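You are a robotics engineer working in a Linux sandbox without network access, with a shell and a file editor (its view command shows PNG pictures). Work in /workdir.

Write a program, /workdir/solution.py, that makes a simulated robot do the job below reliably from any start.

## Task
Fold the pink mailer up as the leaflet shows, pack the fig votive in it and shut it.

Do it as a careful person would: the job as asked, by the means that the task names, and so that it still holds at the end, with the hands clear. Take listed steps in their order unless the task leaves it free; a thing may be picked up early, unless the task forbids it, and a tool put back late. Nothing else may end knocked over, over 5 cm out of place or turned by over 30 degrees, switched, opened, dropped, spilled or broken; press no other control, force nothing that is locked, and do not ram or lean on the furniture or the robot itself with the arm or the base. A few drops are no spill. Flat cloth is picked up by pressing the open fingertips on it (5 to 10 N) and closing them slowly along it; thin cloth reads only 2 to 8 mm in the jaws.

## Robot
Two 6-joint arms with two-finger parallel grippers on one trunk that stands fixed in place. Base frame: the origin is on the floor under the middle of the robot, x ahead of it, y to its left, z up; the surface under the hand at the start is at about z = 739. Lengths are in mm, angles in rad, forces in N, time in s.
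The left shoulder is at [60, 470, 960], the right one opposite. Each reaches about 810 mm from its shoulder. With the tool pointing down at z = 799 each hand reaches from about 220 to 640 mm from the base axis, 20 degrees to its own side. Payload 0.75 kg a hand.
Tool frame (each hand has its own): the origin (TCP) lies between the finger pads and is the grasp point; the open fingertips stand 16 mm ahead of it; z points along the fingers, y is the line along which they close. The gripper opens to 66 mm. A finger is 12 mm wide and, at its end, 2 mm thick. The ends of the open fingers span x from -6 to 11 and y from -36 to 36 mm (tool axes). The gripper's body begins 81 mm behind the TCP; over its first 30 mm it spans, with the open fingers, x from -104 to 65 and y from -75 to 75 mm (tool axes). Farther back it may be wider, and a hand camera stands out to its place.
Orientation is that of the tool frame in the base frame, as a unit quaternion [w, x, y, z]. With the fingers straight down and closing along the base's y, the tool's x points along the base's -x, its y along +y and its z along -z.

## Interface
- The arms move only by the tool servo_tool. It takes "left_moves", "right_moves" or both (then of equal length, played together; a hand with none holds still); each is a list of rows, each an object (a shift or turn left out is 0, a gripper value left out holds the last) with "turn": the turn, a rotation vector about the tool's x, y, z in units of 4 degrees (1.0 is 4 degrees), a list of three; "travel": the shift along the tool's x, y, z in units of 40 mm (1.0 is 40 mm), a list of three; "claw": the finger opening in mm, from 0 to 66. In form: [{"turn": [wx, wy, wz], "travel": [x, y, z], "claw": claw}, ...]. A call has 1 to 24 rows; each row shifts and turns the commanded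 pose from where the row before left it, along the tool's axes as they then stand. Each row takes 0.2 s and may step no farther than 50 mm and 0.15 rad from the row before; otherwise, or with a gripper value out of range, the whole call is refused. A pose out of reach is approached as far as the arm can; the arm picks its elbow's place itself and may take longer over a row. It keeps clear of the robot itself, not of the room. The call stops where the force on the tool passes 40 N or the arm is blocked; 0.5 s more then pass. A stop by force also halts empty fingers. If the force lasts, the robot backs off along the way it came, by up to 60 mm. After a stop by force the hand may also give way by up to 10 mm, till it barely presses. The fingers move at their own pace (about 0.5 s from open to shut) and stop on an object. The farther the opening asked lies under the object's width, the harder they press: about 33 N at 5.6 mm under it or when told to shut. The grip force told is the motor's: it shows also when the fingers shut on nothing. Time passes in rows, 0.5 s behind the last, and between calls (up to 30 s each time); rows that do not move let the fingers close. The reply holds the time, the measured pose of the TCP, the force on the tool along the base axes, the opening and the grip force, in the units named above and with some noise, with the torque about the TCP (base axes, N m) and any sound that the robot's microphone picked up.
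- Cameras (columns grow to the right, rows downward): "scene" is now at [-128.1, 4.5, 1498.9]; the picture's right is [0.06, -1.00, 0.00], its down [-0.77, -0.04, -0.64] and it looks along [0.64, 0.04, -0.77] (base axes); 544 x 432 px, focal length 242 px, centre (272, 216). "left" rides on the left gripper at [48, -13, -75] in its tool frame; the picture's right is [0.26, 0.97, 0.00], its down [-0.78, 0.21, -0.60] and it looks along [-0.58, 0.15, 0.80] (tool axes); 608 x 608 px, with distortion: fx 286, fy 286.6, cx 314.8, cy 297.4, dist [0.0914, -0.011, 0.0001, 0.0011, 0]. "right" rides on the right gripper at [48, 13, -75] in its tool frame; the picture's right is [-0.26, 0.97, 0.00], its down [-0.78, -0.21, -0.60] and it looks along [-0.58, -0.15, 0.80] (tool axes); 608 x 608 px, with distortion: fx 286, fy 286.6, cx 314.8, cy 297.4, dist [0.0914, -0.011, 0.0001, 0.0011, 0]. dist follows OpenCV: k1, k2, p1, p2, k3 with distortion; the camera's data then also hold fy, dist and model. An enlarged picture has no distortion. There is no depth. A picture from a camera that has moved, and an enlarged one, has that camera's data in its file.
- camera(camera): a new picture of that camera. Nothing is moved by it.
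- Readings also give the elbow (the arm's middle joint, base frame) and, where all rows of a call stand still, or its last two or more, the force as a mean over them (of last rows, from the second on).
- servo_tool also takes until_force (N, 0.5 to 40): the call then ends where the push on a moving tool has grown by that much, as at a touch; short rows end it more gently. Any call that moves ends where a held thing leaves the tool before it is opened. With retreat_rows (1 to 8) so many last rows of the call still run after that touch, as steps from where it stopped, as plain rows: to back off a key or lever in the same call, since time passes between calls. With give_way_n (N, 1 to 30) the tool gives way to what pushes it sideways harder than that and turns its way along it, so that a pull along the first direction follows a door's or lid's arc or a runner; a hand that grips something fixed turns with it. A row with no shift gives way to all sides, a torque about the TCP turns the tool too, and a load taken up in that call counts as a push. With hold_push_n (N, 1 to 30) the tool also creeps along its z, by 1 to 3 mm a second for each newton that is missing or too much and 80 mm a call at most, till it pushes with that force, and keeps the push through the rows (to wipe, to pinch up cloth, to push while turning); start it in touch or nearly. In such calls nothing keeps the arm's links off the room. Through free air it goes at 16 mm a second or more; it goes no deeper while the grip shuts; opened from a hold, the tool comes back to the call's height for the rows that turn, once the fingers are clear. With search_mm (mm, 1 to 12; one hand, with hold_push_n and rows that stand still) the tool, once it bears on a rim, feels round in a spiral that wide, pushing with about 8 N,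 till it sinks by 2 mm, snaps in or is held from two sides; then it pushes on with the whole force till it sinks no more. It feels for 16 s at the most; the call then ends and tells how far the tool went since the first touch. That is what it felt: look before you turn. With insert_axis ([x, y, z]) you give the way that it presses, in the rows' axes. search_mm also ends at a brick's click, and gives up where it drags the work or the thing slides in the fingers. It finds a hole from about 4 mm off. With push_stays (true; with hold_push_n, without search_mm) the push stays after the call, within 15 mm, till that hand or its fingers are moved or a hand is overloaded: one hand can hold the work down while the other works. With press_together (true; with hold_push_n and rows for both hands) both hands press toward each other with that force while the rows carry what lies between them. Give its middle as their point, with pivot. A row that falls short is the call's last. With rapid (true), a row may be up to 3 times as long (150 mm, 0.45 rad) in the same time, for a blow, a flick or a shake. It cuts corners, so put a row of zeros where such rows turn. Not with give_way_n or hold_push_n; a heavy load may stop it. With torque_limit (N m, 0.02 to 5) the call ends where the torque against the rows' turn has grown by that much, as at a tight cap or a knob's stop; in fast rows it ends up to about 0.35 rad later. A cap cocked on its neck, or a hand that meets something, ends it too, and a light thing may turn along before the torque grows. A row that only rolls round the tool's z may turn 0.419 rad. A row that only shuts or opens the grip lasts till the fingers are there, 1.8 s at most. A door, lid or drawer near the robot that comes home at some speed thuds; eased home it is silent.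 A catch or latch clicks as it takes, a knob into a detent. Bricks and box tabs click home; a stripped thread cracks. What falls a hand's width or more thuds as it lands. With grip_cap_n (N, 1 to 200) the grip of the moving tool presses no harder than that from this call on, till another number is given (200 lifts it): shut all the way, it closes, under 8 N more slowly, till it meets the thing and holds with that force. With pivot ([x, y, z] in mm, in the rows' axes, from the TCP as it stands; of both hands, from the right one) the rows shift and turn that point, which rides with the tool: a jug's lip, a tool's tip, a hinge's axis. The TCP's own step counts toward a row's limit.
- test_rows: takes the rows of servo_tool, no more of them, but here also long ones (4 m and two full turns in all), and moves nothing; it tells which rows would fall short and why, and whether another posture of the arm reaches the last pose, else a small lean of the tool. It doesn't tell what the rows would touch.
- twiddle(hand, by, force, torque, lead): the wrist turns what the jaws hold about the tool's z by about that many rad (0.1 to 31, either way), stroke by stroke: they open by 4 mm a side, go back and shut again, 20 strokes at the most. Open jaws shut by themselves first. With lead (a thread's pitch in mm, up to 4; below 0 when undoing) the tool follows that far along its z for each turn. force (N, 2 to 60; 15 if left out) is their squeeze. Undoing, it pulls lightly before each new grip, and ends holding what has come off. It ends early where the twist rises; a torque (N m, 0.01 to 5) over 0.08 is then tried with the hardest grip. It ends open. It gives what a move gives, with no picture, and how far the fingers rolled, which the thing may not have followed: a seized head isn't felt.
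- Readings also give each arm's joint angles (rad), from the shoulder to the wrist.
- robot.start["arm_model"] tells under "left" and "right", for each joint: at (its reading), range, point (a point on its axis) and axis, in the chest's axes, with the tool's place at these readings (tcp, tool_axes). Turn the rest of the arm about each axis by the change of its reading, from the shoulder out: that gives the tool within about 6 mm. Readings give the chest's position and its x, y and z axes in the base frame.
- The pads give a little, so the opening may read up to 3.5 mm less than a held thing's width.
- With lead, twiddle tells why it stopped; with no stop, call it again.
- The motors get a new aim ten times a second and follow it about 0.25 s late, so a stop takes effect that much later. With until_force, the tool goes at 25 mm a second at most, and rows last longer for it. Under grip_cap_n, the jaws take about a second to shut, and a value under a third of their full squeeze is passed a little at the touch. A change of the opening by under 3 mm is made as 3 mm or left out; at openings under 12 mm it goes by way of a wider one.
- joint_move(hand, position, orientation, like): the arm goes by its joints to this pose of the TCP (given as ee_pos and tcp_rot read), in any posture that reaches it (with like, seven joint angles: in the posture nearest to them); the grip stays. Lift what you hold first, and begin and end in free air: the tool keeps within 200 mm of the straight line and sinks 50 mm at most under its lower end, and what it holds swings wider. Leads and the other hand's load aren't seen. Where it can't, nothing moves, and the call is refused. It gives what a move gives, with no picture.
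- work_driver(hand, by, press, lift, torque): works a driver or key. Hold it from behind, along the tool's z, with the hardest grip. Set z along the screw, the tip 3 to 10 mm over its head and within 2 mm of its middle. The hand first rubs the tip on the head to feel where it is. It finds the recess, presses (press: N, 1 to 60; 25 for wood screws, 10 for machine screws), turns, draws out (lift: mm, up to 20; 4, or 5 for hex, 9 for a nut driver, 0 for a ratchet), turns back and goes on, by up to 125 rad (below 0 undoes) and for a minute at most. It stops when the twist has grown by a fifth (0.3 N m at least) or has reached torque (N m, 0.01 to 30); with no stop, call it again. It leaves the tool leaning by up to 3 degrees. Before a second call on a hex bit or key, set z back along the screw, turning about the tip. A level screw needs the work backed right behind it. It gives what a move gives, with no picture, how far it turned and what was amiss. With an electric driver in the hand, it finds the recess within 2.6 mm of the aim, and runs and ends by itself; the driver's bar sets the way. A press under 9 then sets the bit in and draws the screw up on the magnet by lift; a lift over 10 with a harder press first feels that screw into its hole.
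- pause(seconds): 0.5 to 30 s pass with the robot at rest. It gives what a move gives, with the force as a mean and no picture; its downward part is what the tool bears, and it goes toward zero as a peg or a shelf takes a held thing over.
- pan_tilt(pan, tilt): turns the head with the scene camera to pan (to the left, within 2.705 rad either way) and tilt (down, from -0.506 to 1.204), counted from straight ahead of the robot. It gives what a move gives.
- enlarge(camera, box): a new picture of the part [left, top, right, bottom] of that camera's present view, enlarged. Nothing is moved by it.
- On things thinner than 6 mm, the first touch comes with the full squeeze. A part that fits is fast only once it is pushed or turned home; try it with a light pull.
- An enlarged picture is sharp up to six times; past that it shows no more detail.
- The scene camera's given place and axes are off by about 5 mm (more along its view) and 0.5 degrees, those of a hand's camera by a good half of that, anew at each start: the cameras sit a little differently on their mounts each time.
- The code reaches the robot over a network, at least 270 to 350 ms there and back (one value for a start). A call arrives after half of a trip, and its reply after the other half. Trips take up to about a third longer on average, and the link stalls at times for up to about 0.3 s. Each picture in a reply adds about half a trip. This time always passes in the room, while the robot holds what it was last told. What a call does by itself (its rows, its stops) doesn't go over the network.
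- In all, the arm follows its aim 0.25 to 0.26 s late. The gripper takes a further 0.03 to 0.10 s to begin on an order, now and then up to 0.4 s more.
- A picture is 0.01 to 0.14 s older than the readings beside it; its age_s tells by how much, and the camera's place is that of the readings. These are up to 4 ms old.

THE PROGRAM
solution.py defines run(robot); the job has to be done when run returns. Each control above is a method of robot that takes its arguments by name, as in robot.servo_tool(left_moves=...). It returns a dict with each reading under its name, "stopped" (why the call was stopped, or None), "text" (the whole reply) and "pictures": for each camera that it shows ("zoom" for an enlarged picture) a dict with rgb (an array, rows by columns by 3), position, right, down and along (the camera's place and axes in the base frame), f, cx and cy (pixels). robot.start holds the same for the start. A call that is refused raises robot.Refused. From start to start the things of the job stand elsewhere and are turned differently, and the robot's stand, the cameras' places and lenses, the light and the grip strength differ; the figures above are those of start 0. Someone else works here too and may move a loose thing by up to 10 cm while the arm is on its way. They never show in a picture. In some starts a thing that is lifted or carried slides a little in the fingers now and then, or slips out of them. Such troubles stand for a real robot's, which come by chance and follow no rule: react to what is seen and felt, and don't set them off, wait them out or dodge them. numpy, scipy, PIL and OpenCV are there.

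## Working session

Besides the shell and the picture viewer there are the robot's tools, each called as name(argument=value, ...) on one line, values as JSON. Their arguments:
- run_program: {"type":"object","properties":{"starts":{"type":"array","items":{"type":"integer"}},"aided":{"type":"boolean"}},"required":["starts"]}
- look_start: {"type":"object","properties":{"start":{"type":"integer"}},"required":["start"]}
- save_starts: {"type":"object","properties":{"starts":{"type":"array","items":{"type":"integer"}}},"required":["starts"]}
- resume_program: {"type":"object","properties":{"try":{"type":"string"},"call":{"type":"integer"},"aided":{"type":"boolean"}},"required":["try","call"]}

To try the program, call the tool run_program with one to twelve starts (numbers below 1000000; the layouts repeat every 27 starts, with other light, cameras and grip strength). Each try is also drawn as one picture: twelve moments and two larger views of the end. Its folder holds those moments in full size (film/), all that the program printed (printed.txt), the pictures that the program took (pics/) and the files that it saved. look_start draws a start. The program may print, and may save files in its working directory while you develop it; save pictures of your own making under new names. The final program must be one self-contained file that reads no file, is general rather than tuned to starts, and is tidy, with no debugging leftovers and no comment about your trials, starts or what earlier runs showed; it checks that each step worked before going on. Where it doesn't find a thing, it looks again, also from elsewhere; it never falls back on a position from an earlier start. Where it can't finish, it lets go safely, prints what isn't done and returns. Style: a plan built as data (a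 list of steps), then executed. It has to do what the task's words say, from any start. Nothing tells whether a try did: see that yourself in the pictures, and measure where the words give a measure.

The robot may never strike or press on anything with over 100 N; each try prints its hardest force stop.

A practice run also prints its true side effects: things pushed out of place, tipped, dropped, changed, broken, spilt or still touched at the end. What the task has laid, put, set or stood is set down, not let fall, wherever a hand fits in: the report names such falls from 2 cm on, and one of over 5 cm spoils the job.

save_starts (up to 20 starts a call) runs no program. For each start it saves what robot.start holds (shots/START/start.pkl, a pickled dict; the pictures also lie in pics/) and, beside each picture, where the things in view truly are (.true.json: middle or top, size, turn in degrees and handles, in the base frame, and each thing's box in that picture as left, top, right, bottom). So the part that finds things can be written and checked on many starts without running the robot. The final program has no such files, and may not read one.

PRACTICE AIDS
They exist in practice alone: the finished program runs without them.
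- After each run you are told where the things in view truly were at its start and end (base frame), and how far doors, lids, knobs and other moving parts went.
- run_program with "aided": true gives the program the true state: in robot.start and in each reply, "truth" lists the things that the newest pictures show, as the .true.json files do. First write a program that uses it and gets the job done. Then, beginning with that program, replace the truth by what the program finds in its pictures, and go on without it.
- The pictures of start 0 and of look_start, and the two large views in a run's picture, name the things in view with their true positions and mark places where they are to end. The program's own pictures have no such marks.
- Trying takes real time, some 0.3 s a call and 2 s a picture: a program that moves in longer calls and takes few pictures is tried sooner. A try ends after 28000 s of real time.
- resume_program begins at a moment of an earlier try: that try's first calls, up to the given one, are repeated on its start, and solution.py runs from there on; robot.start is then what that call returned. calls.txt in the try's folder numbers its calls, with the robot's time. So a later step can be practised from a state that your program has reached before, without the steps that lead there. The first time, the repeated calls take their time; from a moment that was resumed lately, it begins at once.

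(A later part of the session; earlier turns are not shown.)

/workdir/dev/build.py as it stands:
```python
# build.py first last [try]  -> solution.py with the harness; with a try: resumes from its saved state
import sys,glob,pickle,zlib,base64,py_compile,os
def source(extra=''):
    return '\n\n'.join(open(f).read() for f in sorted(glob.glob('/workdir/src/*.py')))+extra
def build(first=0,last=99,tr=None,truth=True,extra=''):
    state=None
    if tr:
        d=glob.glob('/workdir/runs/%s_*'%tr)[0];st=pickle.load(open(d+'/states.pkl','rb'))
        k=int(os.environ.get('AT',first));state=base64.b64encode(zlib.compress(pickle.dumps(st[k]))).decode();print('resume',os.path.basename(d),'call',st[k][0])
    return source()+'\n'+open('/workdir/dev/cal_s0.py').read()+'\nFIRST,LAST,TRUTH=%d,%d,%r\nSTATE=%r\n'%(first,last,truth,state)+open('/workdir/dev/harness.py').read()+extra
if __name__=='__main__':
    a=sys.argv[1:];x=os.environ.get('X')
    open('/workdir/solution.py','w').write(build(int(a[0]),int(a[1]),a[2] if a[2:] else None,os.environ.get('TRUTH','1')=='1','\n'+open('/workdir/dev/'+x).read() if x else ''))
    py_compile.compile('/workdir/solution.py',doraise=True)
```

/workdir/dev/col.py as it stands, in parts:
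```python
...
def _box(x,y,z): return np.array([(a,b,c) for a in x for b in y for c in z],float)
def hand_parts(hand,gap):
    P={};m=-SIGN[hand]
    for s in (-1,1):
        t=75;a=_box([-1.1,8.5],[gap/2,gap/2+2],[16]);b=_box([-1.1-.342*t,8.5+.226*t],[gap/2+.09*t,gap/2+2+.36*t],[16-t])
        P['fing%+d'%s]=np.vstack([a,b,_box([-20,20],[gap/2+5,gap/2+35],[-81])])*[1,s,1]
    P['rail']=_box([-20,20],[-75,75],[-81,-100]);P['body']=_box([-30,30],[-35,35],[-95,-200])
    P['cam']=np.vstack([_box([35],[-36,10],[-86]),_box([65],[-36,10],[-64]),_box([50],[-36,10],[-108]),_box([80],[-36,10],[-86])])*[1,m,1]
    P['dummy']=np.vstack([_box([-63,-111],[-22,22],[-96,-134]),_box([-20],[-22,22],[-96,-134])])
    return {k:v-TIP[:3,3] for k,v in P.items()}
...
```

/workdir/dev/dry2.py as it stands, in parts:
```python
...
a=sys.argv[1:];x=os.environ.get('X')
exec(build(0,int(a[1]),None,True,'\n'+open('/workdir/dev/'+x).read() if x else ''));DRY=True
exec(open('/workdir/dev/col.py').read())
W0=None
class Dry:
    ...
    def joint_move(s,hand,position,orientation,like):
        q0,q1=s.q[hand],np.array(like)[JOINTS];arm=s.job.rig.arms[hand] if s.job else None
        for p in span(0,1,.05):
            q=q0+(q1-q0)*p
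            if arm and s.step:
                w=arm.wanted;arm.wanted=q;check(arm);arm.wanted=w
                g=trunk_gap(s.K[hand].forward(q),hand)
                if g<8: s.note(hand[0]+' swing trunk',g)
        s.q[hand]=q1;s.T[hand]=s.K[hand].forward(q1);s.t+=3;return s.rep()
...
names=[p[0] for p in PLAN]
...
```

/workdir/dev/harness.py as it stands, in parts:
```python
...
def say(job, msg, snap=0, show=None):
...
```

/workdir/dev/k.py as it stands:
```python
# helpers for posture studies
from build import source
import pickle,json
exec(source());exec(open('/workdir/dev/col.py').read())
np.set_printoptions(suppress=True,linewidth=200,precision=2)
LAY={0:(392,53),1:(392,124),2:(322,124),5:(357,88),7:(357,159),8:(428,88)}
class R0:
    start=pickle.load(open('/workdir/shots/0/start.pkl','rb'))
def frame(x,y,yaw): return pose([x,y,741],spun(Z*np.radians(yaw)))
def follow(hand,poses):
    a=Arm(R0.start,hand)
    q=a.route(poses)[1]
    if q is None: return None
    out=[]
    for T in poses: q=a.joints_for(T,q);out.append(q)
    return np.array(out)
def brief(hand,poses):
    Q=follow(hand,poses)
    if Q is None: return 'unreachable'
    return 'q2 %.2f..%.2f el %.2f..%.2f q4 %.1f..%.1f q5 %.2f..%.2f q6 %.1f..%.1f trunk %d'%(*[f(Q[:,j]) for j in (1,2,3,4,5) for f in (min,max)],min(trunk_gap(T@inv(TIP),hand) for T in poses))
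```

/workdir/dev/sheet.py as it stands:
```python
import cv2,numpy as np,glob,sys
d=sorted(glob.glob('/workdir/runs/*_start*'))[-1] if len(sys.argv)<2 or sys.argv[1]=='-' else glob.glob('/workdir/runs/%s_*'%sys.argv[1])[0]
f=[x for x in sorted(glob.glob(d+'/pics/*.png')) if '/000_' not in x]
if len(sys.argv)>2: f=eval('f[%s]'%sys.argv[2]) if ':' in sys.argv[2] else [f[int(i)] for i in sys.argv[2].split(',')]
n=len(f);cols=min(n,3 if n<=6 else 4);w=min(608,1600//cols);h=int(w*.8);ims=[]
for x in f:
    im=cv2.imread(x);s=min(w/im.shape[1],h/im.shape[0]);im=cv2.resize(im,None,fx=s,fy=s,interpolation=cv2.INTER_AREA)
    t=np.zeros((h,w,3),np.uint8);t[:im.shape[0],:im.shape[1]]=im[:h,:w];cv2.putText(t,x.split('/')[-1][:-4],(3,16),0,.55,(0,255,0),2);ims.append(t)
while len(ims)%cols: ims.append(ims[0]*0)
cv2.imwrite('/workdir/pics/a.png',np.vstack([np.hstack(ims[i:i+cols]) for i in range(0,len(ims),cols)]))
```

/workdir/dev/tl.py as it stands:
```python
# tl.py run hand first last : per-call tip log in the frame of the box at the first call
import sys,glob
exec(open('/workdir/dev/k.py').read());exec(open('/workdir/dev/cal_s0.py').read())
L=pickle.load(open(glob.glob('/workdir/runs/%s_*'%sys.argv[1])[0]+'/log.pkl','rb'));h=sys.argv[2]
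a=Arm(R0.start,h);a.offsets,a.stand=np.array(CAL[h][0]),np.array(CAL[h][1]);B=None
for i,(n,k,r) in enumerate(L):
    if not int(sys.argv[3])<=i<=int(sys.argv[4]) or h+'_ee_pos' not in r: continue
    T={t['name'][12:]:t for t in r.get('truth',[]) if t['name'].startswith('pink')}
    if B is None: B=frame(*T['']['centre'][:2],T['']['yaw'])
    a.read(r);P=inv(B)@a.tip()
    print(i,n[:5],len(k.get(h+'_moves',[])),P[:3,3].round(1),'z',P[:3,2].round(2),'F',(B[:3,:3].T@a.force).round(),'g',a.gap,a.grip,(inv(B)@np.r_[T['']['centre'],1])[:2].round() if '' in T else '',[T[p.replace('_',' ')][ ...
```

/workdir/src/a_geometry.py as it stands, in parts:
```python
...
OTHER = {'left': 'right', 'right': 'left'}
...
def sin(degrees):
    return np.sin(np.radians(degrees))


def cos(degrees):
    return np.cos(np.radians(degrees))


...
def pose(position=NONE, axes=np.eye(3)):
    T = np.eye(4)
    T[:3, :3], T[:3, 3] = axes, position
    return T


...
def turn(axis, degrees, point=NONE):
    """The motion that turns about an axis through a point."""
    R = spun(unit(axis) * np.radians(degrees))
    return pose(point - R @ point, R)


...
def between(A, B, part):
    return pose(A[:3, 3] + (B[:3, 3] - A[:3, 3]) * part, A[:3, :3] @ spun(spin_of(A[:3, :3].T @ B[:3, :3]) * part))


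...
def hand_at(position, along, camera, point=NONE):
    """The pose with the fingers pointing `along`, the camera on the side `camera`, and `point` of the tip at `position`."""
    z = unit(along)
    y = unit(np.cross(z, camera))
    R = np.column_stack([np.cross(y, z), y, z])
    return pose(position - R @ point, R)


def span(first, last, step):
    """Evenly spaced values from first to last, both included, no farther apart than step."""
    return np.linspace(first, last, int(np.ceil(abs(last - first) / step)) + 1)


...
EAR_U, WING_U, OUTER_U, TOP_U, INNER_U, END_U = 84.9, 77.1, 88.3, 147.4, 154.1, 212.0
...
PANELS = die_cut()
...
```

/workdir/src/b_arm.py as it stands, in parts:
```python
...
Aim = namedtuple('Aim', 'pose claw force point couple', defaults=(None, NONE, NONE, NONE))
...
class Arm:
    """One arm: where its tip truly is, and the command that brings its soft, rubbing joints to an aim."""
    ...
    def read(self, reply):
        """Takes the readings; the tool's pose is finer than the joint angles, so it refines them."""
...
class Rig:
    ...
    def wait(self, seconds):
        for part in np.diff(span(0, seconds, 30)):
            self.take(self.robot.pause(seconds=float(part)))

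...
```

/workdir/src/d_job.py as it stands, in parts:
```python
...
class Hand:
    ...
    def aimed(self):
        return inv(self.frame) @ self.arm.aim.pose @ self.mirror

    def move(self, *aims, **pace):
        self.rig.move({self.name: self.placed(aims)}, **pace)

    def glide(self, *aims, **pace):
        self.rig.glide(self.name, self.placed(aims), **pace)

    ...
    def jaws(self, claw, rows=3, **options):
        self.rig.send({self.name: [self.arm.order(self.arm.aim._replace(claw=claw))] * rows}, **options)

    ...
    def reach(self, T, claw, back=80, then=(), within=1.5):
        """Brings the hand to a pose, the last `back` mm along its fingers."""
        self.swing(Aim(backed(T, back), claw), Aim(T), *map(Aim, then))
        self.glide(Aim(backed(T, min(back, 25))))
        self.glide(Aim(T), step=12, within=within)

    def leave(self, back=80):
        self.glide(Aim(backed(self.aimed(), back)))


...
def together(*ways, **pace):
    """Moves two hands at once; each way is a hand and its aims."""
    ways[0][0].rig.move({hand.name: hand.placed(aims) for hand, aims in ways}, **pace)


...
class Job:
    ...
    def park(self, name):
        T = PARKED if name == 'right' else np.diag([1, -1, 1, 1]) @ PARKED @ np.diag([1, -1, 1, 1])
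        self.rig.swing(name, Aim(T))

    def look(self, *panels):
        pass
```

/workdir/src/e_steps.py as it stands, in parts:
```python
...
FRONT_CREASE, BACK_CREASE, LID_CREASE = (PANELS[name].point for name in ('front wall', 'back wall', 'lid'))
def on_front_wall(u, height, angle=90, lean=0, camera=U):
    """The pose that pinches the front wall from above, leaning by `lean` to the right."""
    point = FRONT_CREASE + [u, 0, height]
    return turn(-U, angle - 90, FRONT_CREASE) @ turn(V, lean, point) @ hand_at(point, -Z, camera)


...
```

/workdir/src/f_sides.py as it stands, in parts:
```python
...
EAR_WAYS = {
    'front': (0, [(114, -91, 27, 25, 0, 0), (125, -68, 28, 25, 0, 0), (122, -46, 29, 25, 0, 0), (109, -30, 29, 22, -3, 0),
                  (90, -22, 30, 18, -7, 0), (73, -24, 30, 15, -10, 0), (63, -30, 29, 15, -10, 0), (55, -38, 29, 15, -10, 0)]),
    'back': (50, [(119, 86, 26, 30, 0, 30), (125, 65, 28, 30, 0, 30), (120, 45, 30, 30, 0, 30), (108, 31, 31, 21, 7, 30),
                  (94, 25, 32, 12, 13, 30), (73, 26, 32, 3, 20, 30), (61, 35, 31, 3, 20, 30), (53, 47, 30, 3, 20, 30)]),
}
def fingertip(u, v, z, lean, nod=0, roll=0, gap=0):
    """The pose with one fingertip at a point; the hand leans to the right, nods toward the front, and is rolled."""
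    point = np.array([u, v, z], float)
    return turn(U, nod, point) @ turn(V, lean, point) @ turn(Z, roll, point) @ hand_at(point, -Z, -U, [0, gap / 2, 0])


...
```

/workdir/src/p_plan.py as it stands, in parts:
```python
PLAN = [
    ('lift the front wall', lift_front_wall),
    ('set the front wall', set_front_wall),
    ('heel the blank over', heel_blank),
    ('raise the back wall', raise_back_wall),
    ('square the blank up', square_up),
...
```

View /workdir/pics/a.png

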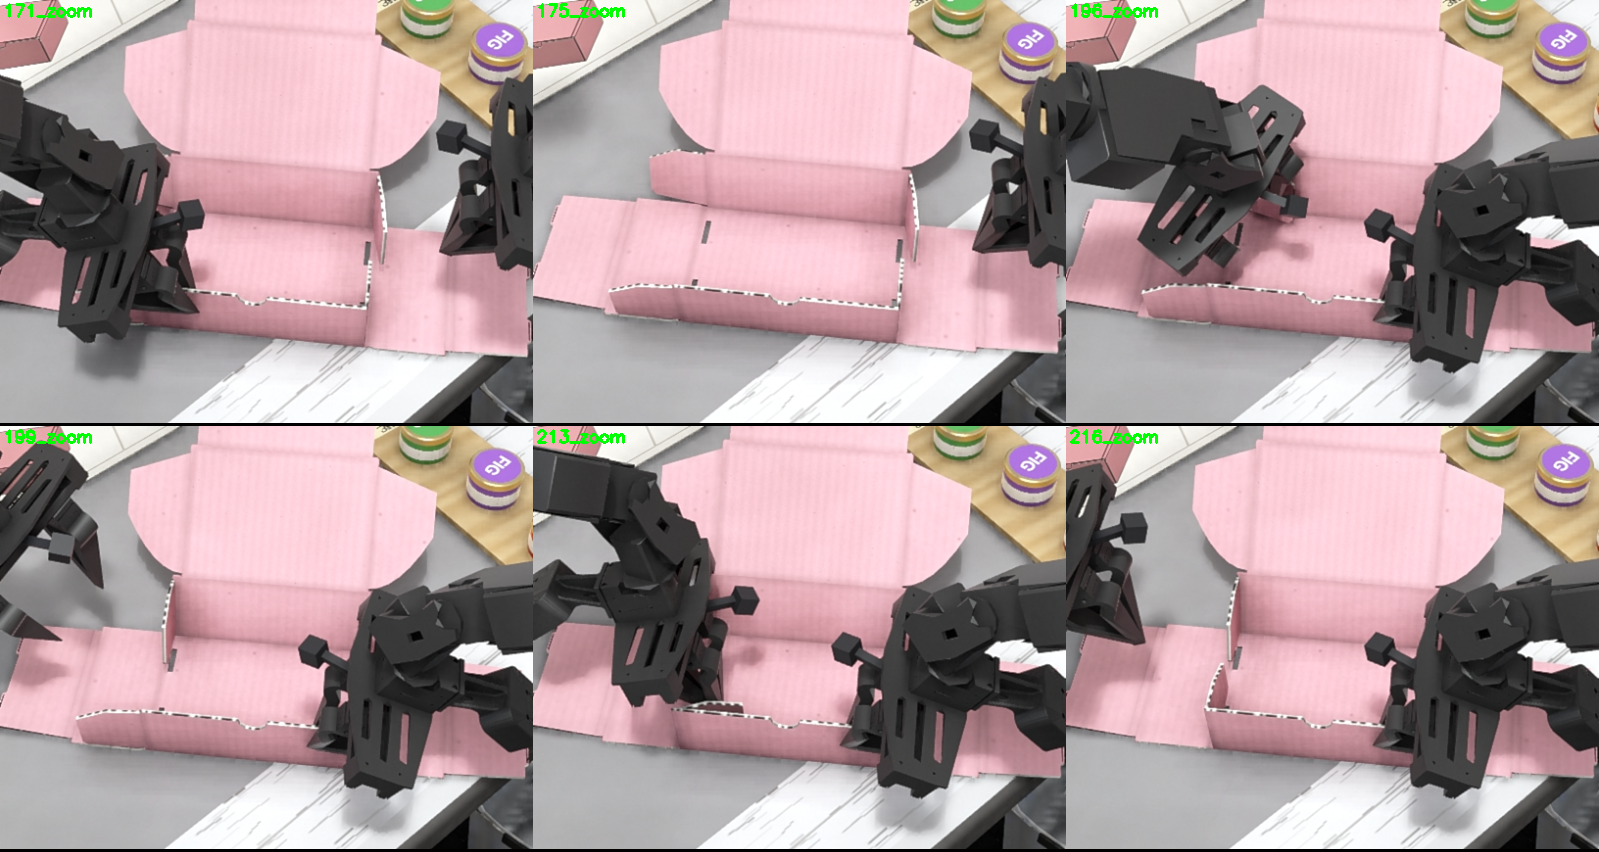

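```bash
cd /workdir; ls runs/040_start0/pics | grep png; python3 dev/sheet.py 040 1:3; cd dev; python3 tl.py 040 right 17 28 back_wall right_back_ear lid right_lid_wing
```

```text
116_zoom.png
123_zoom.png
149_zoom.png
153_zoom.png
168_zoom.png
171_zoom.png
175_zoom.png
196_zoom.png
199_zoom.png
213_zoom.png
216_zoom.png
17 servo 4 [141.5  64.6  41. ] z [-0.5  -0.   -0.87] F [ 6. -6.  3.] g 50.0 0.0 [0. 0.] [79.6, -11.1, None, 0.4]
18 servo 4 [131.8  69.3  21.5] z [-0.5   0.01 -0.87] F [11. -4.  5.] g 50.0 0.1 [-0.  1.] [80.0, -11.1, None, -7.1]
19 servo 2 [126.9  60.   17. ] z [-0.5  -0.   -0.87] F [-1.  1.  3.] g 50.0 0.1 [-1.  1.] [80.3, -11.1, None, -1.0]
20 servo 2 [131.1  63.3  17.8] z [-0.5  -0.01 -0.87] F [ 0. -3. -3.] g 50.0 0.1 [-1.  1.] [80.3, -11.1, None, -1.0]
21 servo 2 [129.9  64.6  20.5] z [-0.5   0.   -0.87] F [ 3. -1. -5.] g 50.0 0.1 [-1.  1.] [80.1, -11.1, None, -0.7]
22 servo 4 [135.8  44.2  22.9] z [-0.51  0.   -0.86] F [-6.  7. -5.] g 50.2 0.3 [-1.  1.] [83.1, 2.8, None, 0.2]
23 servo 4 [132.   25.3  24.5] z [-0.5   0.   -0.87] F [-5.  6. -7.] g 50.2 0.1 [-1.  1.] [87.5, 26.3, None, 0.2]
24 servo 4 [120.9   9.8  24.3] z [-0.35  0.11 -0.93] F [ 3. -1. -5.] g 50.2 0.1 [-1.  1.] [90.0, 56.8, None, 0.2]
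25 servo 4 [108.9   4.8  24.1] z [-0.2   0.22 -0.95] F [ 9. -3.  3.] g 50.0 0.2 [-0.  1.] [91.0, 82.9, None, 0.2]
26 servo 4 [88.3  9.7 26. ] z [-0.05  0.34 -0.94] F [12. -1.  5.] g 50.0 0.0 [-0.  1.] [90.0, 122.3, -26.5, 0.2]
27 servo 3 [74.7 14.7 23.6] z [-0.05  0.34 -0.94] F [10. -4.  3.] g 50.0 0.1 [-0.  1.] [87.2, 140.2, -26.5, 0.2]
28 servo 3 [70.4 25.  23.2] z [-0.04  0.33 -0.94] F [ 24. -11.  10.] g 51.2 3.8 [-5.  5.] [78.1, 138.7, -26.5, 0.2]
```

View /workdir/pics/a.png

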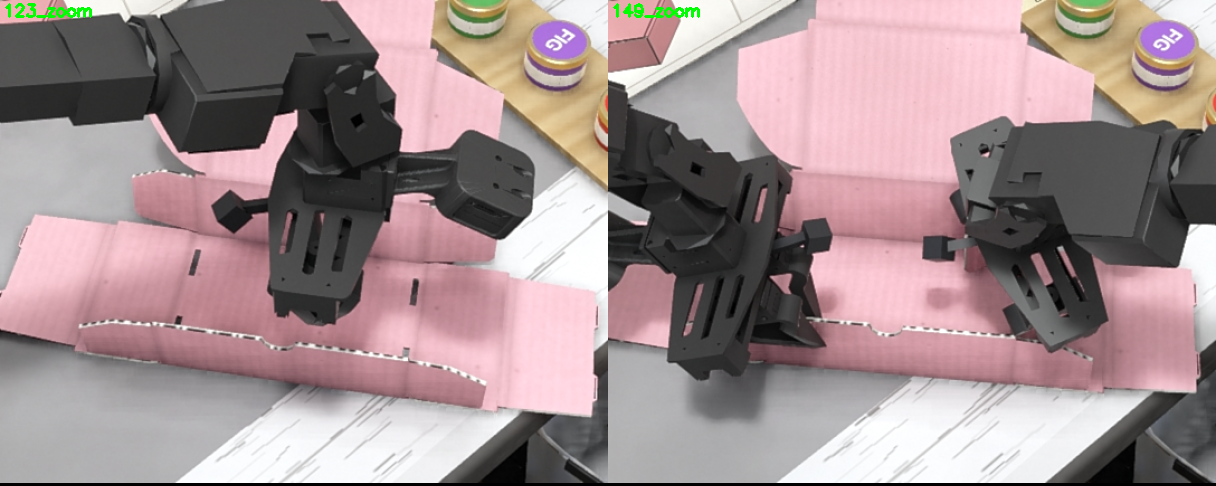

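```bash
cd /workdir/dev; cat > x3.py <<'E'
def probe(job):
    hand=job.hand('right');gap,way=EAR_WAYS['back'];r=job.rig.robot
    poses=[fingertip(*place,gap) for place in way]
    hand.reach(poses[0],gap,back=70,then=poses)
    hand.move(*map(Aim,poses[1:6]),step=8,bend=4);r.camera(camera='right')
    for T in [poses[6],between(poses[6],poses[7],.5),poses[7]]:
        hand.move(Aim(T),step=8,bend=4);say(job,'p');r.camera(camera='right')
    r.camera(camera='left')
PLAN[6]=('probe',probe)
E
X=x3.py python3 build.py 6 6 040
```

```text
resume 040_start0 call 103
```

resume_program(try="040_start0", call=103, aided=true)

```text
start 0: the program ran to its end; ended at 321 s after 15 calls; force stops 0; side effects: vt mailer front is still touched; vt mailer right back ear is still touched; picture: runs/041_start0/film.png
truly, at the start (base frame, mm): pink mailer middle [392.0, 53.0, 742.0], turned -45.0 degrees; fig votive middle [608.0, -151.0, 768.0], turned 139.0 degrees; pink mailer inside top [395.0, 56.0, 744.0], turned -45.0 degrees; pink mailer left back ear middle [375.0, 191.0, 743.0], turned to -0.0 degrees (shut 90.0, open 0.0); pink mailer left lid wing middle [444.0, 244.0, 743.0], turned to 0.0 degrees (shut 90.0, open 0.0); pink mailer left outer wall middle [309.0, 137.0, 742.0], turned to -0.0 degrees (shut 90.0, open 0.0); pink mailer left wall top middle [286.0, 160.0, 742.0], turned to -0.0 degrees (shut 90.0, open 0.0); pink mailer back wall middle [453.0, 114.0, 743.0], turned to 0.2 degrees (shut 90.0, open 0.0); pink mailer left inner wall middle [263.0, 183.0, 742.0], turned to -0.0 degrees (shut 90.0, open 0.0); grey silicone mat middle [482.0, 125.0, 741.0], turned -135.0 degrees; pink mailer lid middle [513.0, 174.0, 743.0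], turned to 0.1 degrees (shut 90.0, open 0.0); pink mailer right front ear middle [410.0, -84.0, 742.0], turned to 0.0 degrees (shut 90.0, open 0.0); pink mailer front wall middle [332.0, -7.0, 742.0], turned to 0.0 degrees (shut 90.0, open 0.0); pink mailer left front ear middle [255.0, 71.0, 742.0], turned to 0.0 degrees (shut 90.0, open 0.0); pink mailer tuck flap middle [570.0, 231.0, 744.0], turned to -0.0 degrees (shut 90.0, open 0.0); pink mailer right outer wall middle [476.0, -30.0, 742.0], turned to -0.0 degrees (shut 90.0, open 0.0)
truly, at the end (base frame, mm): pink mailer middle [367.0, 50.0, 742.0], turned -95.0 degrees; fig votive middle [608.0, -151.0, 768.0], turned 139.0 degrees; pink mailer inside top [370.0, 49.0, 744.0], turned -95.0 degrees; pink mailer right back ear middle [411.0, -17.0, 772.0], turned to 151.2 degrees (shut 90.0, open 0.0); pink mailer front wall middle [310.0, 55.0, 771.0], turned to 88.8 degrees (shut 90.0, open 0.0); pink mailer right outer wall middle [356.0, -68.0, 742.0], turned to 0.3 degrees (shut 90.0, open 0.0); pink mailer right front ear middle [299.0, -55.0, 770.0], turned to -1.5 degrees (shut 90.0, open 0.0); pink mailer right wall top middle [354.0, -101.0, 743.0], turned to -0.0 degrees (shut 90.0, open 0.0); pink mailer back wall middle [428.0, 44.0, 772.0], turned to 79.2 degrees (shut 90.0, open 0.0); pink mailer left outer wall middle [377.0, 167.0, 743.0], turned to 0.6 degrees (shut 90.0, open 0.0); pink mailer right lid wing middle [459.0, -57.0, 845.0], turned to -0.3 degrees (shut 90.0, open 0.0); pink mailer right inner wall middle [351.0, -133.0, 743.0], turned to -0.0 degrees (shut 90.0, open 0.0); pink mailer left wall top middle [379.0, 200.0, 743.0], turned to 1.2 degrees (shut 90.0, open 0.0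); pink mailer lid middle [467.0, 41.0, 844.0], turned to -26.8 degrees (shut 90.0, open 0.0); pink mailer left back ear middle [442.0, 153.0, 769.0], turned to -11.1 degrees (shut 90.0, open 0.0); pink mailer left inner wall middle [382.0, 232.0, 745.0], turned to 1.3 degrees (shut 90.0, open 0.0)
truly, parts that move: pink mailer left back ear turns from 90 (shut) to 0 (open) degrees: -0 at the start, -11.1 to -0 on the way, -11.1 at the end; pink mailer left lid wing turns from 90 (shut) to 0 (open) degrees: 0 at the start, 0 to 1.3 on the way, 1.3 at the end; pink mailer left outer wall turns from 90 (shut) to 0 (open) degrees: -0 at the start, -0 to 0.7 on the way, 0.6 at the end; pink mailer left wall top turns from 90 (shut) to 0 (open) degrees: -0 at the start, -0 to 1.3 on the way, 1.2 at the end; pink mailer back wall turns from 90 (shut) to 0 (open) degrees: 0.2 at the start, 0.2 to 89.9 on the way, 79.2 at the end; pink mailer left inner wall turns from 90 (shut) to 0 (open) degrees: -0 at the start, -0 to 1.3 on the way, 1.3 at the end; pink mailer lid turns from 90 (shut) to 0 (open) degrees: 0.1 at the start, -27.3 to 0.1 on the way, -26.8 at the end; pink mailer right front ear turns from 90 (shut) to 0 (open) degrees: 0 at the start, -6.9 to 0 on the way, -1.5 at the end
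== 6 probe (call 103, t=302)
p box 0,1,0 0/0 f=88 b=88 lid=-27 Li=1 Rfe=-2 Rbe=140 |l -45,-57,30 e0,1,-1 r0,0,0 F-4,-4,11 g2 |r 75,14,24 e2,-1,1 r0,0,0 F10,-3,3 g50 
p box -1,2,0 1/0 b=83 Rbe=141 |l -46,-56,30 e-1,2,-1 r-1,0,1 F-3,0,8 g2 |r 72,18,24 e3,-3,1 r0,-1,1 F20,-8,8 g51 
p box -2,2,0 1/0 b=80 Rbe=150 |l -46,-56,30 e-1,2,-1 r-1,0,1 F-5,-3,12 g2 |r 67,25,22 e2,-2,0 r-1,0,0 F11,-5,3 g50
```

```bash
cd /workdir; python3 dev/sheet.py 041 0,1,2,3,4
```

```text
(no output)
```

View /workdir/pics/a.png

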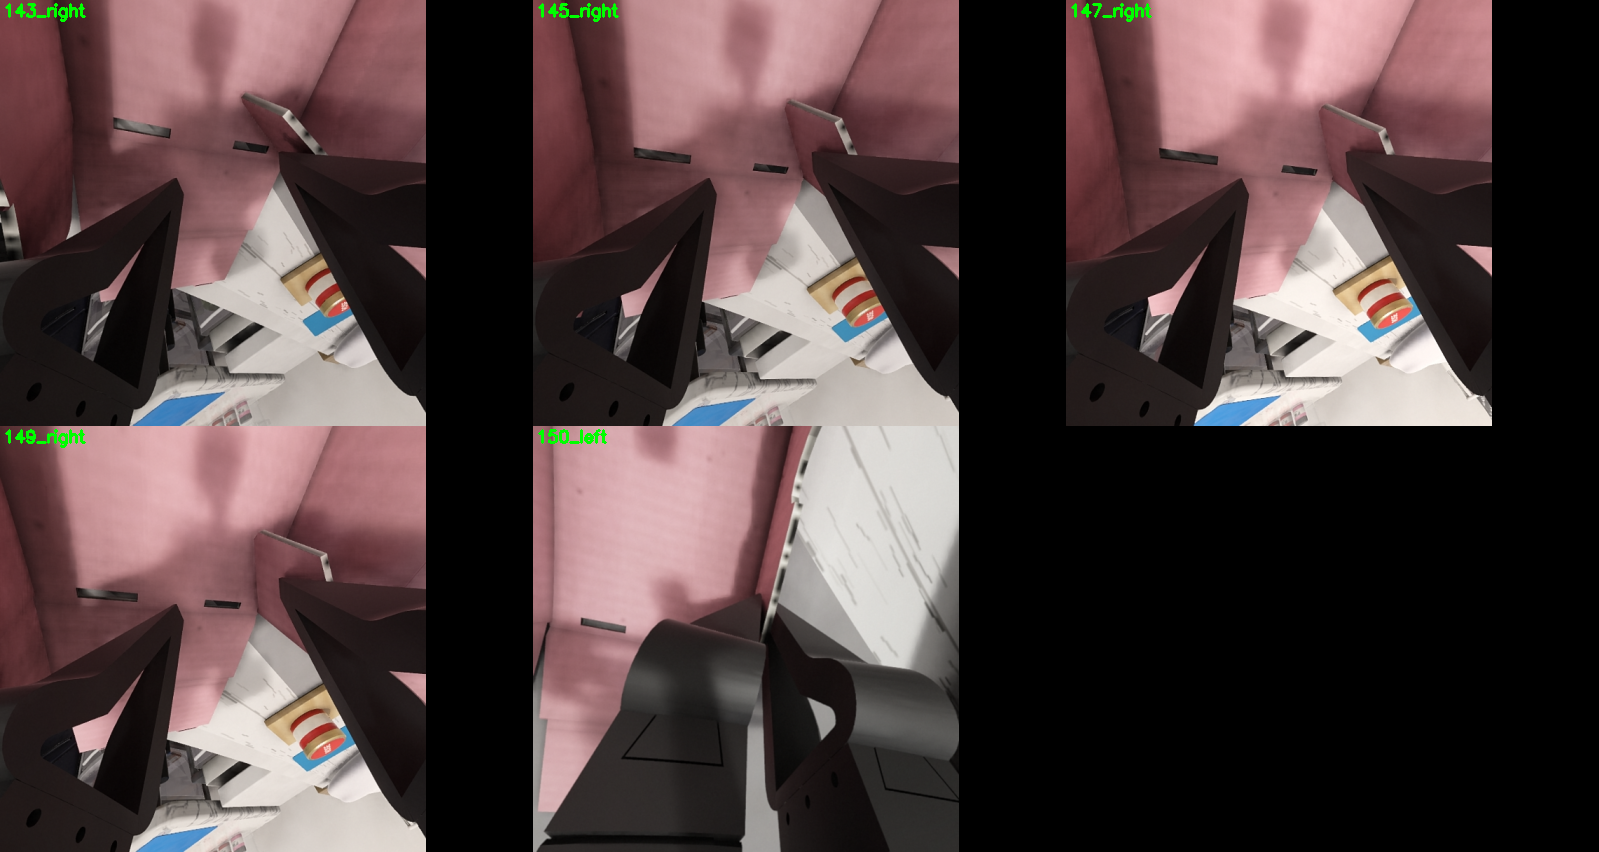

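```bash
cd /workdir; python3 - <<'E'
s=open('dev/col.py').read()
s=s.replace("_box([-20,20],[gap/2+5,gap/2+35],[-81])])","_box([-20,20],[gap/2+5,gap/2+35],[-81]),_box([-20,20],[gap/2+35],[-58])])")
open('dev/col.py','w').write(s)
E
cat > src/f_sides.py <<'E'
# ---------------------------------------------------------------- ears and side walls

# A fingertip's way from behind an ear until the ear is over-bent: its place, the hand's lean, nod, roll and opening.
EAR_WAYS = {
    'front': [(116, -84, 27, 25, 0, 0, 0), (125, -68, 28, 25, 0, 0, 0), (122, -46, 29, 25, 0, 0, 0),
              (109, -30, 29, 22, -3, 0, 0), (90, -22, 30, 18, -7, 0, 0), (73, -24, 30, 15, -10, 0, 0),
              (63, -30, 29, 15, -10, 0, 0), (55, -38, 29, 15, -10, 0, 0)],
    'back': [(119, 86, 26, 30, 0, 30, 50), (125, 65, 28, 30, 0, 30, 50), (120, 45, 30, 30, 0, 30, 50),
             (108, 31, 31, 21, 6, 30, 40), (94, 25, 32, 12, 12, 30, 24), (73, 26, 32, 5, 17, 30, 14),
             (61, 35, 31, 5, 20, 30, 14), (53, 46, 30, 5, 20, 30, 14)],
}


def fingertip(u, v, z, lean, nod, roll, gap):
    """One fingertip at a point; the hand leans to the right, nods toward the front, and is rolled."""
    point = np.array([u, v, z], float)
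    return Aim(turn(U, nod, point) @ turn(V, lean, point) @ turn(Z, roll, point) @ hand_at(point, -Z, -U, [0, gap / 2, 0]), gap)


def hold_front(job, name, lean=25):
    """A hand pinches the front wall on its own side and bears down on it."""
    holder = job.hand(name)
    job.grip = on_front_wall(45, 30, 88, lean, -U)
    holder.reach(on_front_wall(45, 30, job.angles['front wall'], lean, -U), 24, back=70)
    holder.jaws(0, grip_cap_n=200)
    holder.move(Aim(job.grip, 0, -6 * Z))
    job.angles['front wall'] = 88
    say(job, 'holds')


def hold_ear(job, name):
    """A hand pinches the back ear on its own side and presses it to the floor, which draws the back wall upright."""
    holder, start = job.hand(name), job.angles['back wall']

    def grip(wall):
        point = BACK_CREASE + [EAR_U, -30, 30]
        return turn(U, wall - 90, BACK_CREASE) @ turn(U, 98 - start, point) @ hand_at(point, -Z, V)

    holder.reach(grip(start), 34, back=60, then=[grip(93)])
    say(job, 'there')
    holder.jaws(0, grip_cap_n=12)
    holder.move(*[Aim(grip(wall), 0, -2 * Z) for wall in span(start, 91, 5)], bend=3, rest=0)
    job.grip = grip(91)
    holder.move(Aim(job.grip, 0, -6 * Z))
    job.angles['back wall'] = 91
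    say(job, 'holds', snap=1)


def let_go(job, name):
    holder = job.hand(name)
    holder.move(Aim(holder.aimed(), 24), rest=2)
    holder.leave(70)
    job.park(name)
    job.look()


def fold_ear(job, side, wall, seconds=3):
    """A fingertip pushes the ear round until it lies nearly flat on its wall; it springs back to a right angle."""
    hand = job.hand(side)
    aims = [fingertip(*place) for place in EAR_WAYS[wall]]
    hand.reach(aims[0].pose, aims[0].claw, back=70, then=[aim.pose for aim in aims], within=3)
    hand.move(*aims[1:], step=8, bend=4)
    job.rig.wait(seconds)
    say(job, 'held')
    hand.move(*aims[-2:2:-1], step=6, bend=4)
    hand.leave(70)
    job.angles[f'{side} {wall} ear'] = 88
    job.look(f'{side} {wall} ear')


SIDE_CREASE = PANELS['right outer wall'].point


def beside(point, tilt, finger=0):
    """The pose that closes across the side wall, tilted outward, with the point `finger` mm out from between the tips."""
    return hand_at(np.array(point, float), [-sin(tilt), 0, -cos(tilt)], V, [0, finger, 0])


def raise_outer_wall(job, side, v=-25):
    """The holder heels the blank so that a finger gets under the side flap, which the finger then lifts."""
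    holder, hand = job.hand(OTHER[side]), job.hand(side)

    def lifting(angle):
        point = SIDE_CREASE + [104 * cos(angle) + 2 * sin(angle), v, 104 * sin(angle) + 4 * cos(angle)]
        return beside(point, np.interp(angle, [0, 90], [60, 25]), 33)

    arc = [lifting(angle) for angle in span(0, 88, 8)]
    holder.move(Aim(turn(V, 6, SIDE_CREASE) @ job.grip), step=4, bend=2)
    say(job, 'heeled')
    hand.reach(pose(36 * U + 2 * Z) @ arc[0], 66, back=50, then=arc)
    hand.glide(Aim(arc[0]), step=8)
    say(job, 'under', snap=1)
    together((hand, [Aim(arc[2])]), (holder, [Aim(job.grip, 0, -6 * Z)]), step=4, bend=2)
    say(job, 'level')
    for T in arc[3::2]:
        hand.move(Aim(T), step=10, bend=4)
        say(job, '  lift')
    say(job, 'up', snap=1)
    hand.move(*map(Aim, arc[-2:3:-1]), step=10, bend=4)
    hand.glide(Aim(pose(45 * U) @ arc[4]))
    job.angles[f'{side} outer wall'] = 48
    job.look(f'{side} outer wall')
E
cat > src/p_plan.py <<'E'
PLAN = [
    ('lift the front wall', lift_front_wall),
    ('set the front wall', set_front_wall),
    ('heel the blank over', heel_blank),
    ('raise the back wall', raise_back_wall),
    ('square the blank up', square_up),
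    ('hold with the left hand', hold_front, 'left'),
    ('fold the right back ear', fold_ear, 'right', 'back'),
    ('fold the right front ear', fold_ear, 'right', 'front'),
    ('let go with the left hand', let_go, 'left'),
    ('hold with the right hand', hold_front, 'right'),
    ('fold the left back ear', fold_ear, 'left', 'back'),
    ('fold the left front ear', fold_ear, 'left', 'front'),
    ('raise the left outer wall', raise_outer_wall, 'left'),
    ('let go with the right hand', let_go, 'right'),
    ('hold the right back ear', hold_ear, 'right'),
]
E
cd dev; FING=1 python3 dry2.py 5 14 0 2
```

```text
start 0 [392.  53.] 145 calls 315 s
    fold the right back ear: r fing+1/right back ear -3; Lcam/Rcam 13
    fold the right front ear: r fing+1/right front ear -3; r fing-1/right front ear -3
    fold the left back ear: l fing-1/left back ear -4; Lcam/Rcam 13
    fold the left front ear: l fing-1/left front ear -2
    raise the left outer wall: l fing+1/leaflet -12; l rail/leaflet -4; l cam/leaflet -10
start 2 [322. 124.] 145 calls 315 s
    fold the right back ear: r fing+1/right back ear -4; Lcam/Rcam 13
    fold the right front ear: r fing+1/right front ear -2
    fold the left back ear: l dummy/leaflet -13; l fing-1/left back ear -3; Lcam/Rcam 12
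    fold the left front ear: l fing-1/left front ear -3; l fing+1/left front ear -3
    raise the left outer wall: l fing-1/leaflet -11; l rail/leaflet -9; l body/leaflet -18; l cam/leaflet -11; l dummy/leaflet -8; l fing+1/leaflet -14
```

```bash
cd /workdir/dev; python3 - <<'E'
s=open('dry2.py').read()
s=s.replace("        for p in span(0,1,.05):","        if os.environ.get('Q') and s.step and names.index(s.step)>=int(a[0]): print(s.step,hand,q0.round(1),q1.round(1))\n        for p in span(0,1,.05):")
open('dry2.py','w').write(s)
E
Q=1 python3 dry2.py 11 14 0; cat > an15.py <<'E'
exec(open('k.py').read())
M=np.diag([-1,1,1,1]);Y=np.diag([1,-1,1,1])
for cam in (V,-V,):
  for t1 in (60,45,25,0):
    Ts=[hand_at(SIDE_CREASE+[104*cos(a),-25,104*sin(a)+4],[-sin(t),0,-cos(t)],cam,[0,33*cam[1],0]) for a,t in zip(span(0,88,11),np.linspace(60,t1,9))]
    for y in(48,110):
        B2=frame(365,y,-97);print(cam,t1,y,' R',brief('right',[B2@T for T in Ts]));print('                   L',brief('left',[B2@M@T@Y for T in Ts]))
E
python3 an15.py | head -16
```

```text
fold the left front ear left [0.6 0.3 2.  0.5 0.7 1.1] [0.6 0.2 2.3 0.7 0.6 1.5]
raise the left outer wall left [0.6 0.3 2.  0.5 0.8 1.7] [-0.1  0.6  2.2 -2.  -1.2 -1.1]
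let go with the right hand right [1.  0.4 1.8 0.3 0.5 2.5] [ 0.6 -0.2  1.9  0.   1.3 -0.5]
hold the right back ear right [ 0.6 -0.2  1.9  0.   1.3 -0.5] [ 1.   0.7  1.2 -0.1  1.1 -2. ]
start 0 [392.  53.] 145 calls 315 s
    raise the left outer wall: l fing+1/leaflet -12; l rail/leaflet -4; l cam/leaflet -10
[0. 1. 0.] 60 48  R q2 0.34..0.59 el 2.07..2.34 q4 -1.2..-1.0 q5 -0.91..-0.59 q6 -1.4..-0.8 trunk 86
                   L q2 0.35..0.64 el 2.12..2.19 q4 1.4..1.5 q5 0.96..1.07 q6 2.0..2.4 trunk 156
[0. 1. 0.] 60 110  R q2 0.43..0.63 el 1.87..2.19 q4 -1.2..-0.9 q5 -0.81..-0.49 q6 -1.3..-0.7 trunk 86
                   L q2 0.30..0.63 el 2.19..2.23 q4 1.2..1.4 q5 1.05..1.14 q6 1.9..2.3 trunk 156
[0. 1. 0.] 45 48  R q2 0.30..0.59 el 1.91..2.33 q4 -2.0..-1.0 q5 -0.91..-0.42 q6 -1.4..-0.0 trunk 86
                   L q2 0.28..0.64 el 2.03..2.19 q4 -2.0..-1.7 q5 -1.06..-0.78 q6 -1.2..-0.4 trunk 156
[0. 1. 0.] 45 110  R q2 0.40..0.63 el 1.68..2.18 q4 -2.2..-0.9 q5 -0.81..-0.39 q6 -1.3..0.3 trunk 86
                   L q2 0.22..0.63 el 2.15..2.23 q4 -2.0..-1.9 q5 -1.12..-0.86 q6 -1.2..-0.5 trunk 156
[0. 1. 0.] 25 48  R q2 0.30..0.59 el 1.61..2.33 q4 -2.8..-1.0 q5 -0.91..-0.43 q6 -1.4..0.9 trunk 86
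                   L q2 0.26..0.64 el 1.85..2.19 q4 -2.6..-1.7 q5 -1.06..-0.76 q6 -1.2..0.3 trunk 156
[0. 1. 0.] 25 110  R q2 0.41..0.63 el 1.32..2.18 q4 -2.9..-0.9 q5 -0.81..-0.38 q6 -1.3..1.0 trunk 86
                   L q2 0.18..0.63 el 2.01..2.23 q4 -2.6..-1.9 q5 -1.12..-0.79 q6 -1.2..0.1 trunk 156
[0. 1. 0.] 0 48  R unreachable
                   L unreachable
[0. 1. 0.] 0 110  R unreachable
                   L unreachable
```

```bash
cd /workdir/dev; python3 an15.py | tail -8; python3 - <<'E'
exec(open('k.py').read())
print(Arm(R0.start,'left').links.range,Arm(R0.start,'right').links.range)
E
```

```text
[-0. -1. -0.] 25 48  R q2 0.31..0.60 el 1.59..2.31 q4 0.3..2.2 q5 0.45..0.90 q6 -1.3..0.9 trunk 89
                   L q2 0.28..0.65 el 1.82..2.16 q4 0.5..1.4 q5 0.77..1.06 q6 -1.2..0.3 trunk 148
[-0. -1. -0.] 25 110  R q2 0.42..0.64 el 1.30..2.16 q4 0.2..2.3 q5 0.40..0.82 q6 -1.3..1.0 trunk 89
                   L q2 0.20..0.64 el 1.99..2.20 q4 0.6..1.3 q5 0.80..1.12 q6 -1.2..0.1 trunk 148
[-0. -1. -0.] 0 48  R q2 0.33..0.75 el 1.07..2.31 q4 0.0..2.2 q5 0.42..1.32 q6 -1.3..1.2 trunk 89
                   L q2 0.29..0.65 el 1.53..2.16 q4 0.0..1.4 q5 0.74..1.12 q6 -1.2..0.8 trunk 148
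[-0. -1. -0.] 0 110  R q2 0.44..1.08 el 0.43..2.16 q4 0.0..2.3 q5 0.39..1.63 q6 -1.3..1.2 trunk 89
                   L q2 0.21..0.64 el 1.76..2.20 q4 0.0..1.3 q5 0.79..1.12 q6 -1.2..0.7 trunk 148
[[-3.05  3.05]
 [-1.82  1.22]
 [ 0.03  3.11]
 [-3.05  3.05]
 [-1.83  2.2 ]
 [-3.05  3.05]] [[-3.05  3.05]
 [-1.82  1.22]
 [ 0.03  3.11]
 [-3.05  3.05]
 [-1.83  2.2 ]
 [-3.05  3.05]]
```

```bash
cd /workdir; python3 - <<'E'
s=open('src/f_sides.py').read()
s=s.replace("""def beside(point, tilt, finger=0):
    \"\"\"The pose that closes across the side wall, tilted outward, with the point `finger` mm out from between the tips.\"\"\"
    return hand_at(np.array(point, float), [-sin(tilt), 0, -cos(tilt)], V, [0, finger, 0])
""","""def beside(point, tilt, finger=0, nod=15):
    \"\"\"The pose that closes across the side wall, tilted outward, with the point `finger` mm out from between the tips.\"\"\"
    along = [-sin(tilt) * cos(nod), sin(nod), -cos(tilt) * cos(nod)]
    return hand_at(np.array(point, float), along, -V, [0, -finger, 0])
""")
s=s.replace("""        point = BACK_CREASE + [EAR_U, -30, 30]
        return turn(U, wall - 90, BACK_CREASE) @ turn(U, 98 - start, point) @ hand_at(point, -Z, V)
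""","""        return turn(U, wall - 90, BACK_CREASE) @ beside(BACK_CREASE + [EAR_U, -32, 28], 0, nod=23)
""")
s+='''

# The inner fingertip's way that folds the inner wall over and down: its u and z, the hand's tilt and its opening.
INNER_WALL_WAY = [(178, 42, 45, 30), (160, 68, 42, 36), (135, 88, 38, 44), (108, 99, 34, 52), (85, 102, 30, 60),
                  (65, 96, 30, 60), (50, 82, 30, 60), (44, 63, 28, 58), (46, 46, 20, 50), (53, 33, 12, 40), (64, 26, 5, 28)]


def lock_inner_wall(job, side, v=-12):
    """One finger folds the inner wall over the ears while the other backs the outer wall; a squeeze clicks it home."""
    hand = job.hand(side)
    aims = [Aim(beside([u, v, z], tilt, -gap / 2), gap) for u, z, tilt, gap in INNER_WALL_WAY]
    hand.reach(pose(20 * U) @ aims[0].pose, aims[0].claw, back=40, then=[aim.pose for aim in aims], within=3)
    for i, aim in enumerate(aims):
        hand.move(aim, step=8, bend=4)
        say(job, '  push', snap=i in (4, 7, 9))
    hand.move(Aim(beside([EAR_U, v, 24], 0), 14), step=3)
    say(job, 'near')
    hand.jaws(0, rows=5, grip_cap_n=200)
    say(job, 'squeezed', snap=1)
    hand.jaws(30)
    say(job, 'open')
    hand.leave(70)
    job.angles.update({f'{side} {panel}': 90 for panel in ('outer wall', 'wall top', 'inner wall')})
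    job.look(f'{side} inner wall')
'''
open('src/f_sides.py','w').write(s)
s=open('src/p_plan.py').read()
s=s.replace("""hold_ear, 'right'),
""","""hold_ear, 'right'),
    ('lock the left inner wall', lock_inner_wall, 'left'),
""")
open('src/p_plan.py','w').write(s)
E
cd dev; python3 dry2.py 12 15 0 2;  python3 build.py 12 15 040
```

```text
start 0 [392.  53.] 164 calls 332 s
    lock the left inner wall: l rail/left inner wall 2
start 2 [322. 124.] 164 calls 332 s
    raise the left outer wall: l dummy/leaflet -17
    lock the left inner wall: l dummy/leaflet -3; l rail/left inner wall 1
resume 040_start0 call 180
```

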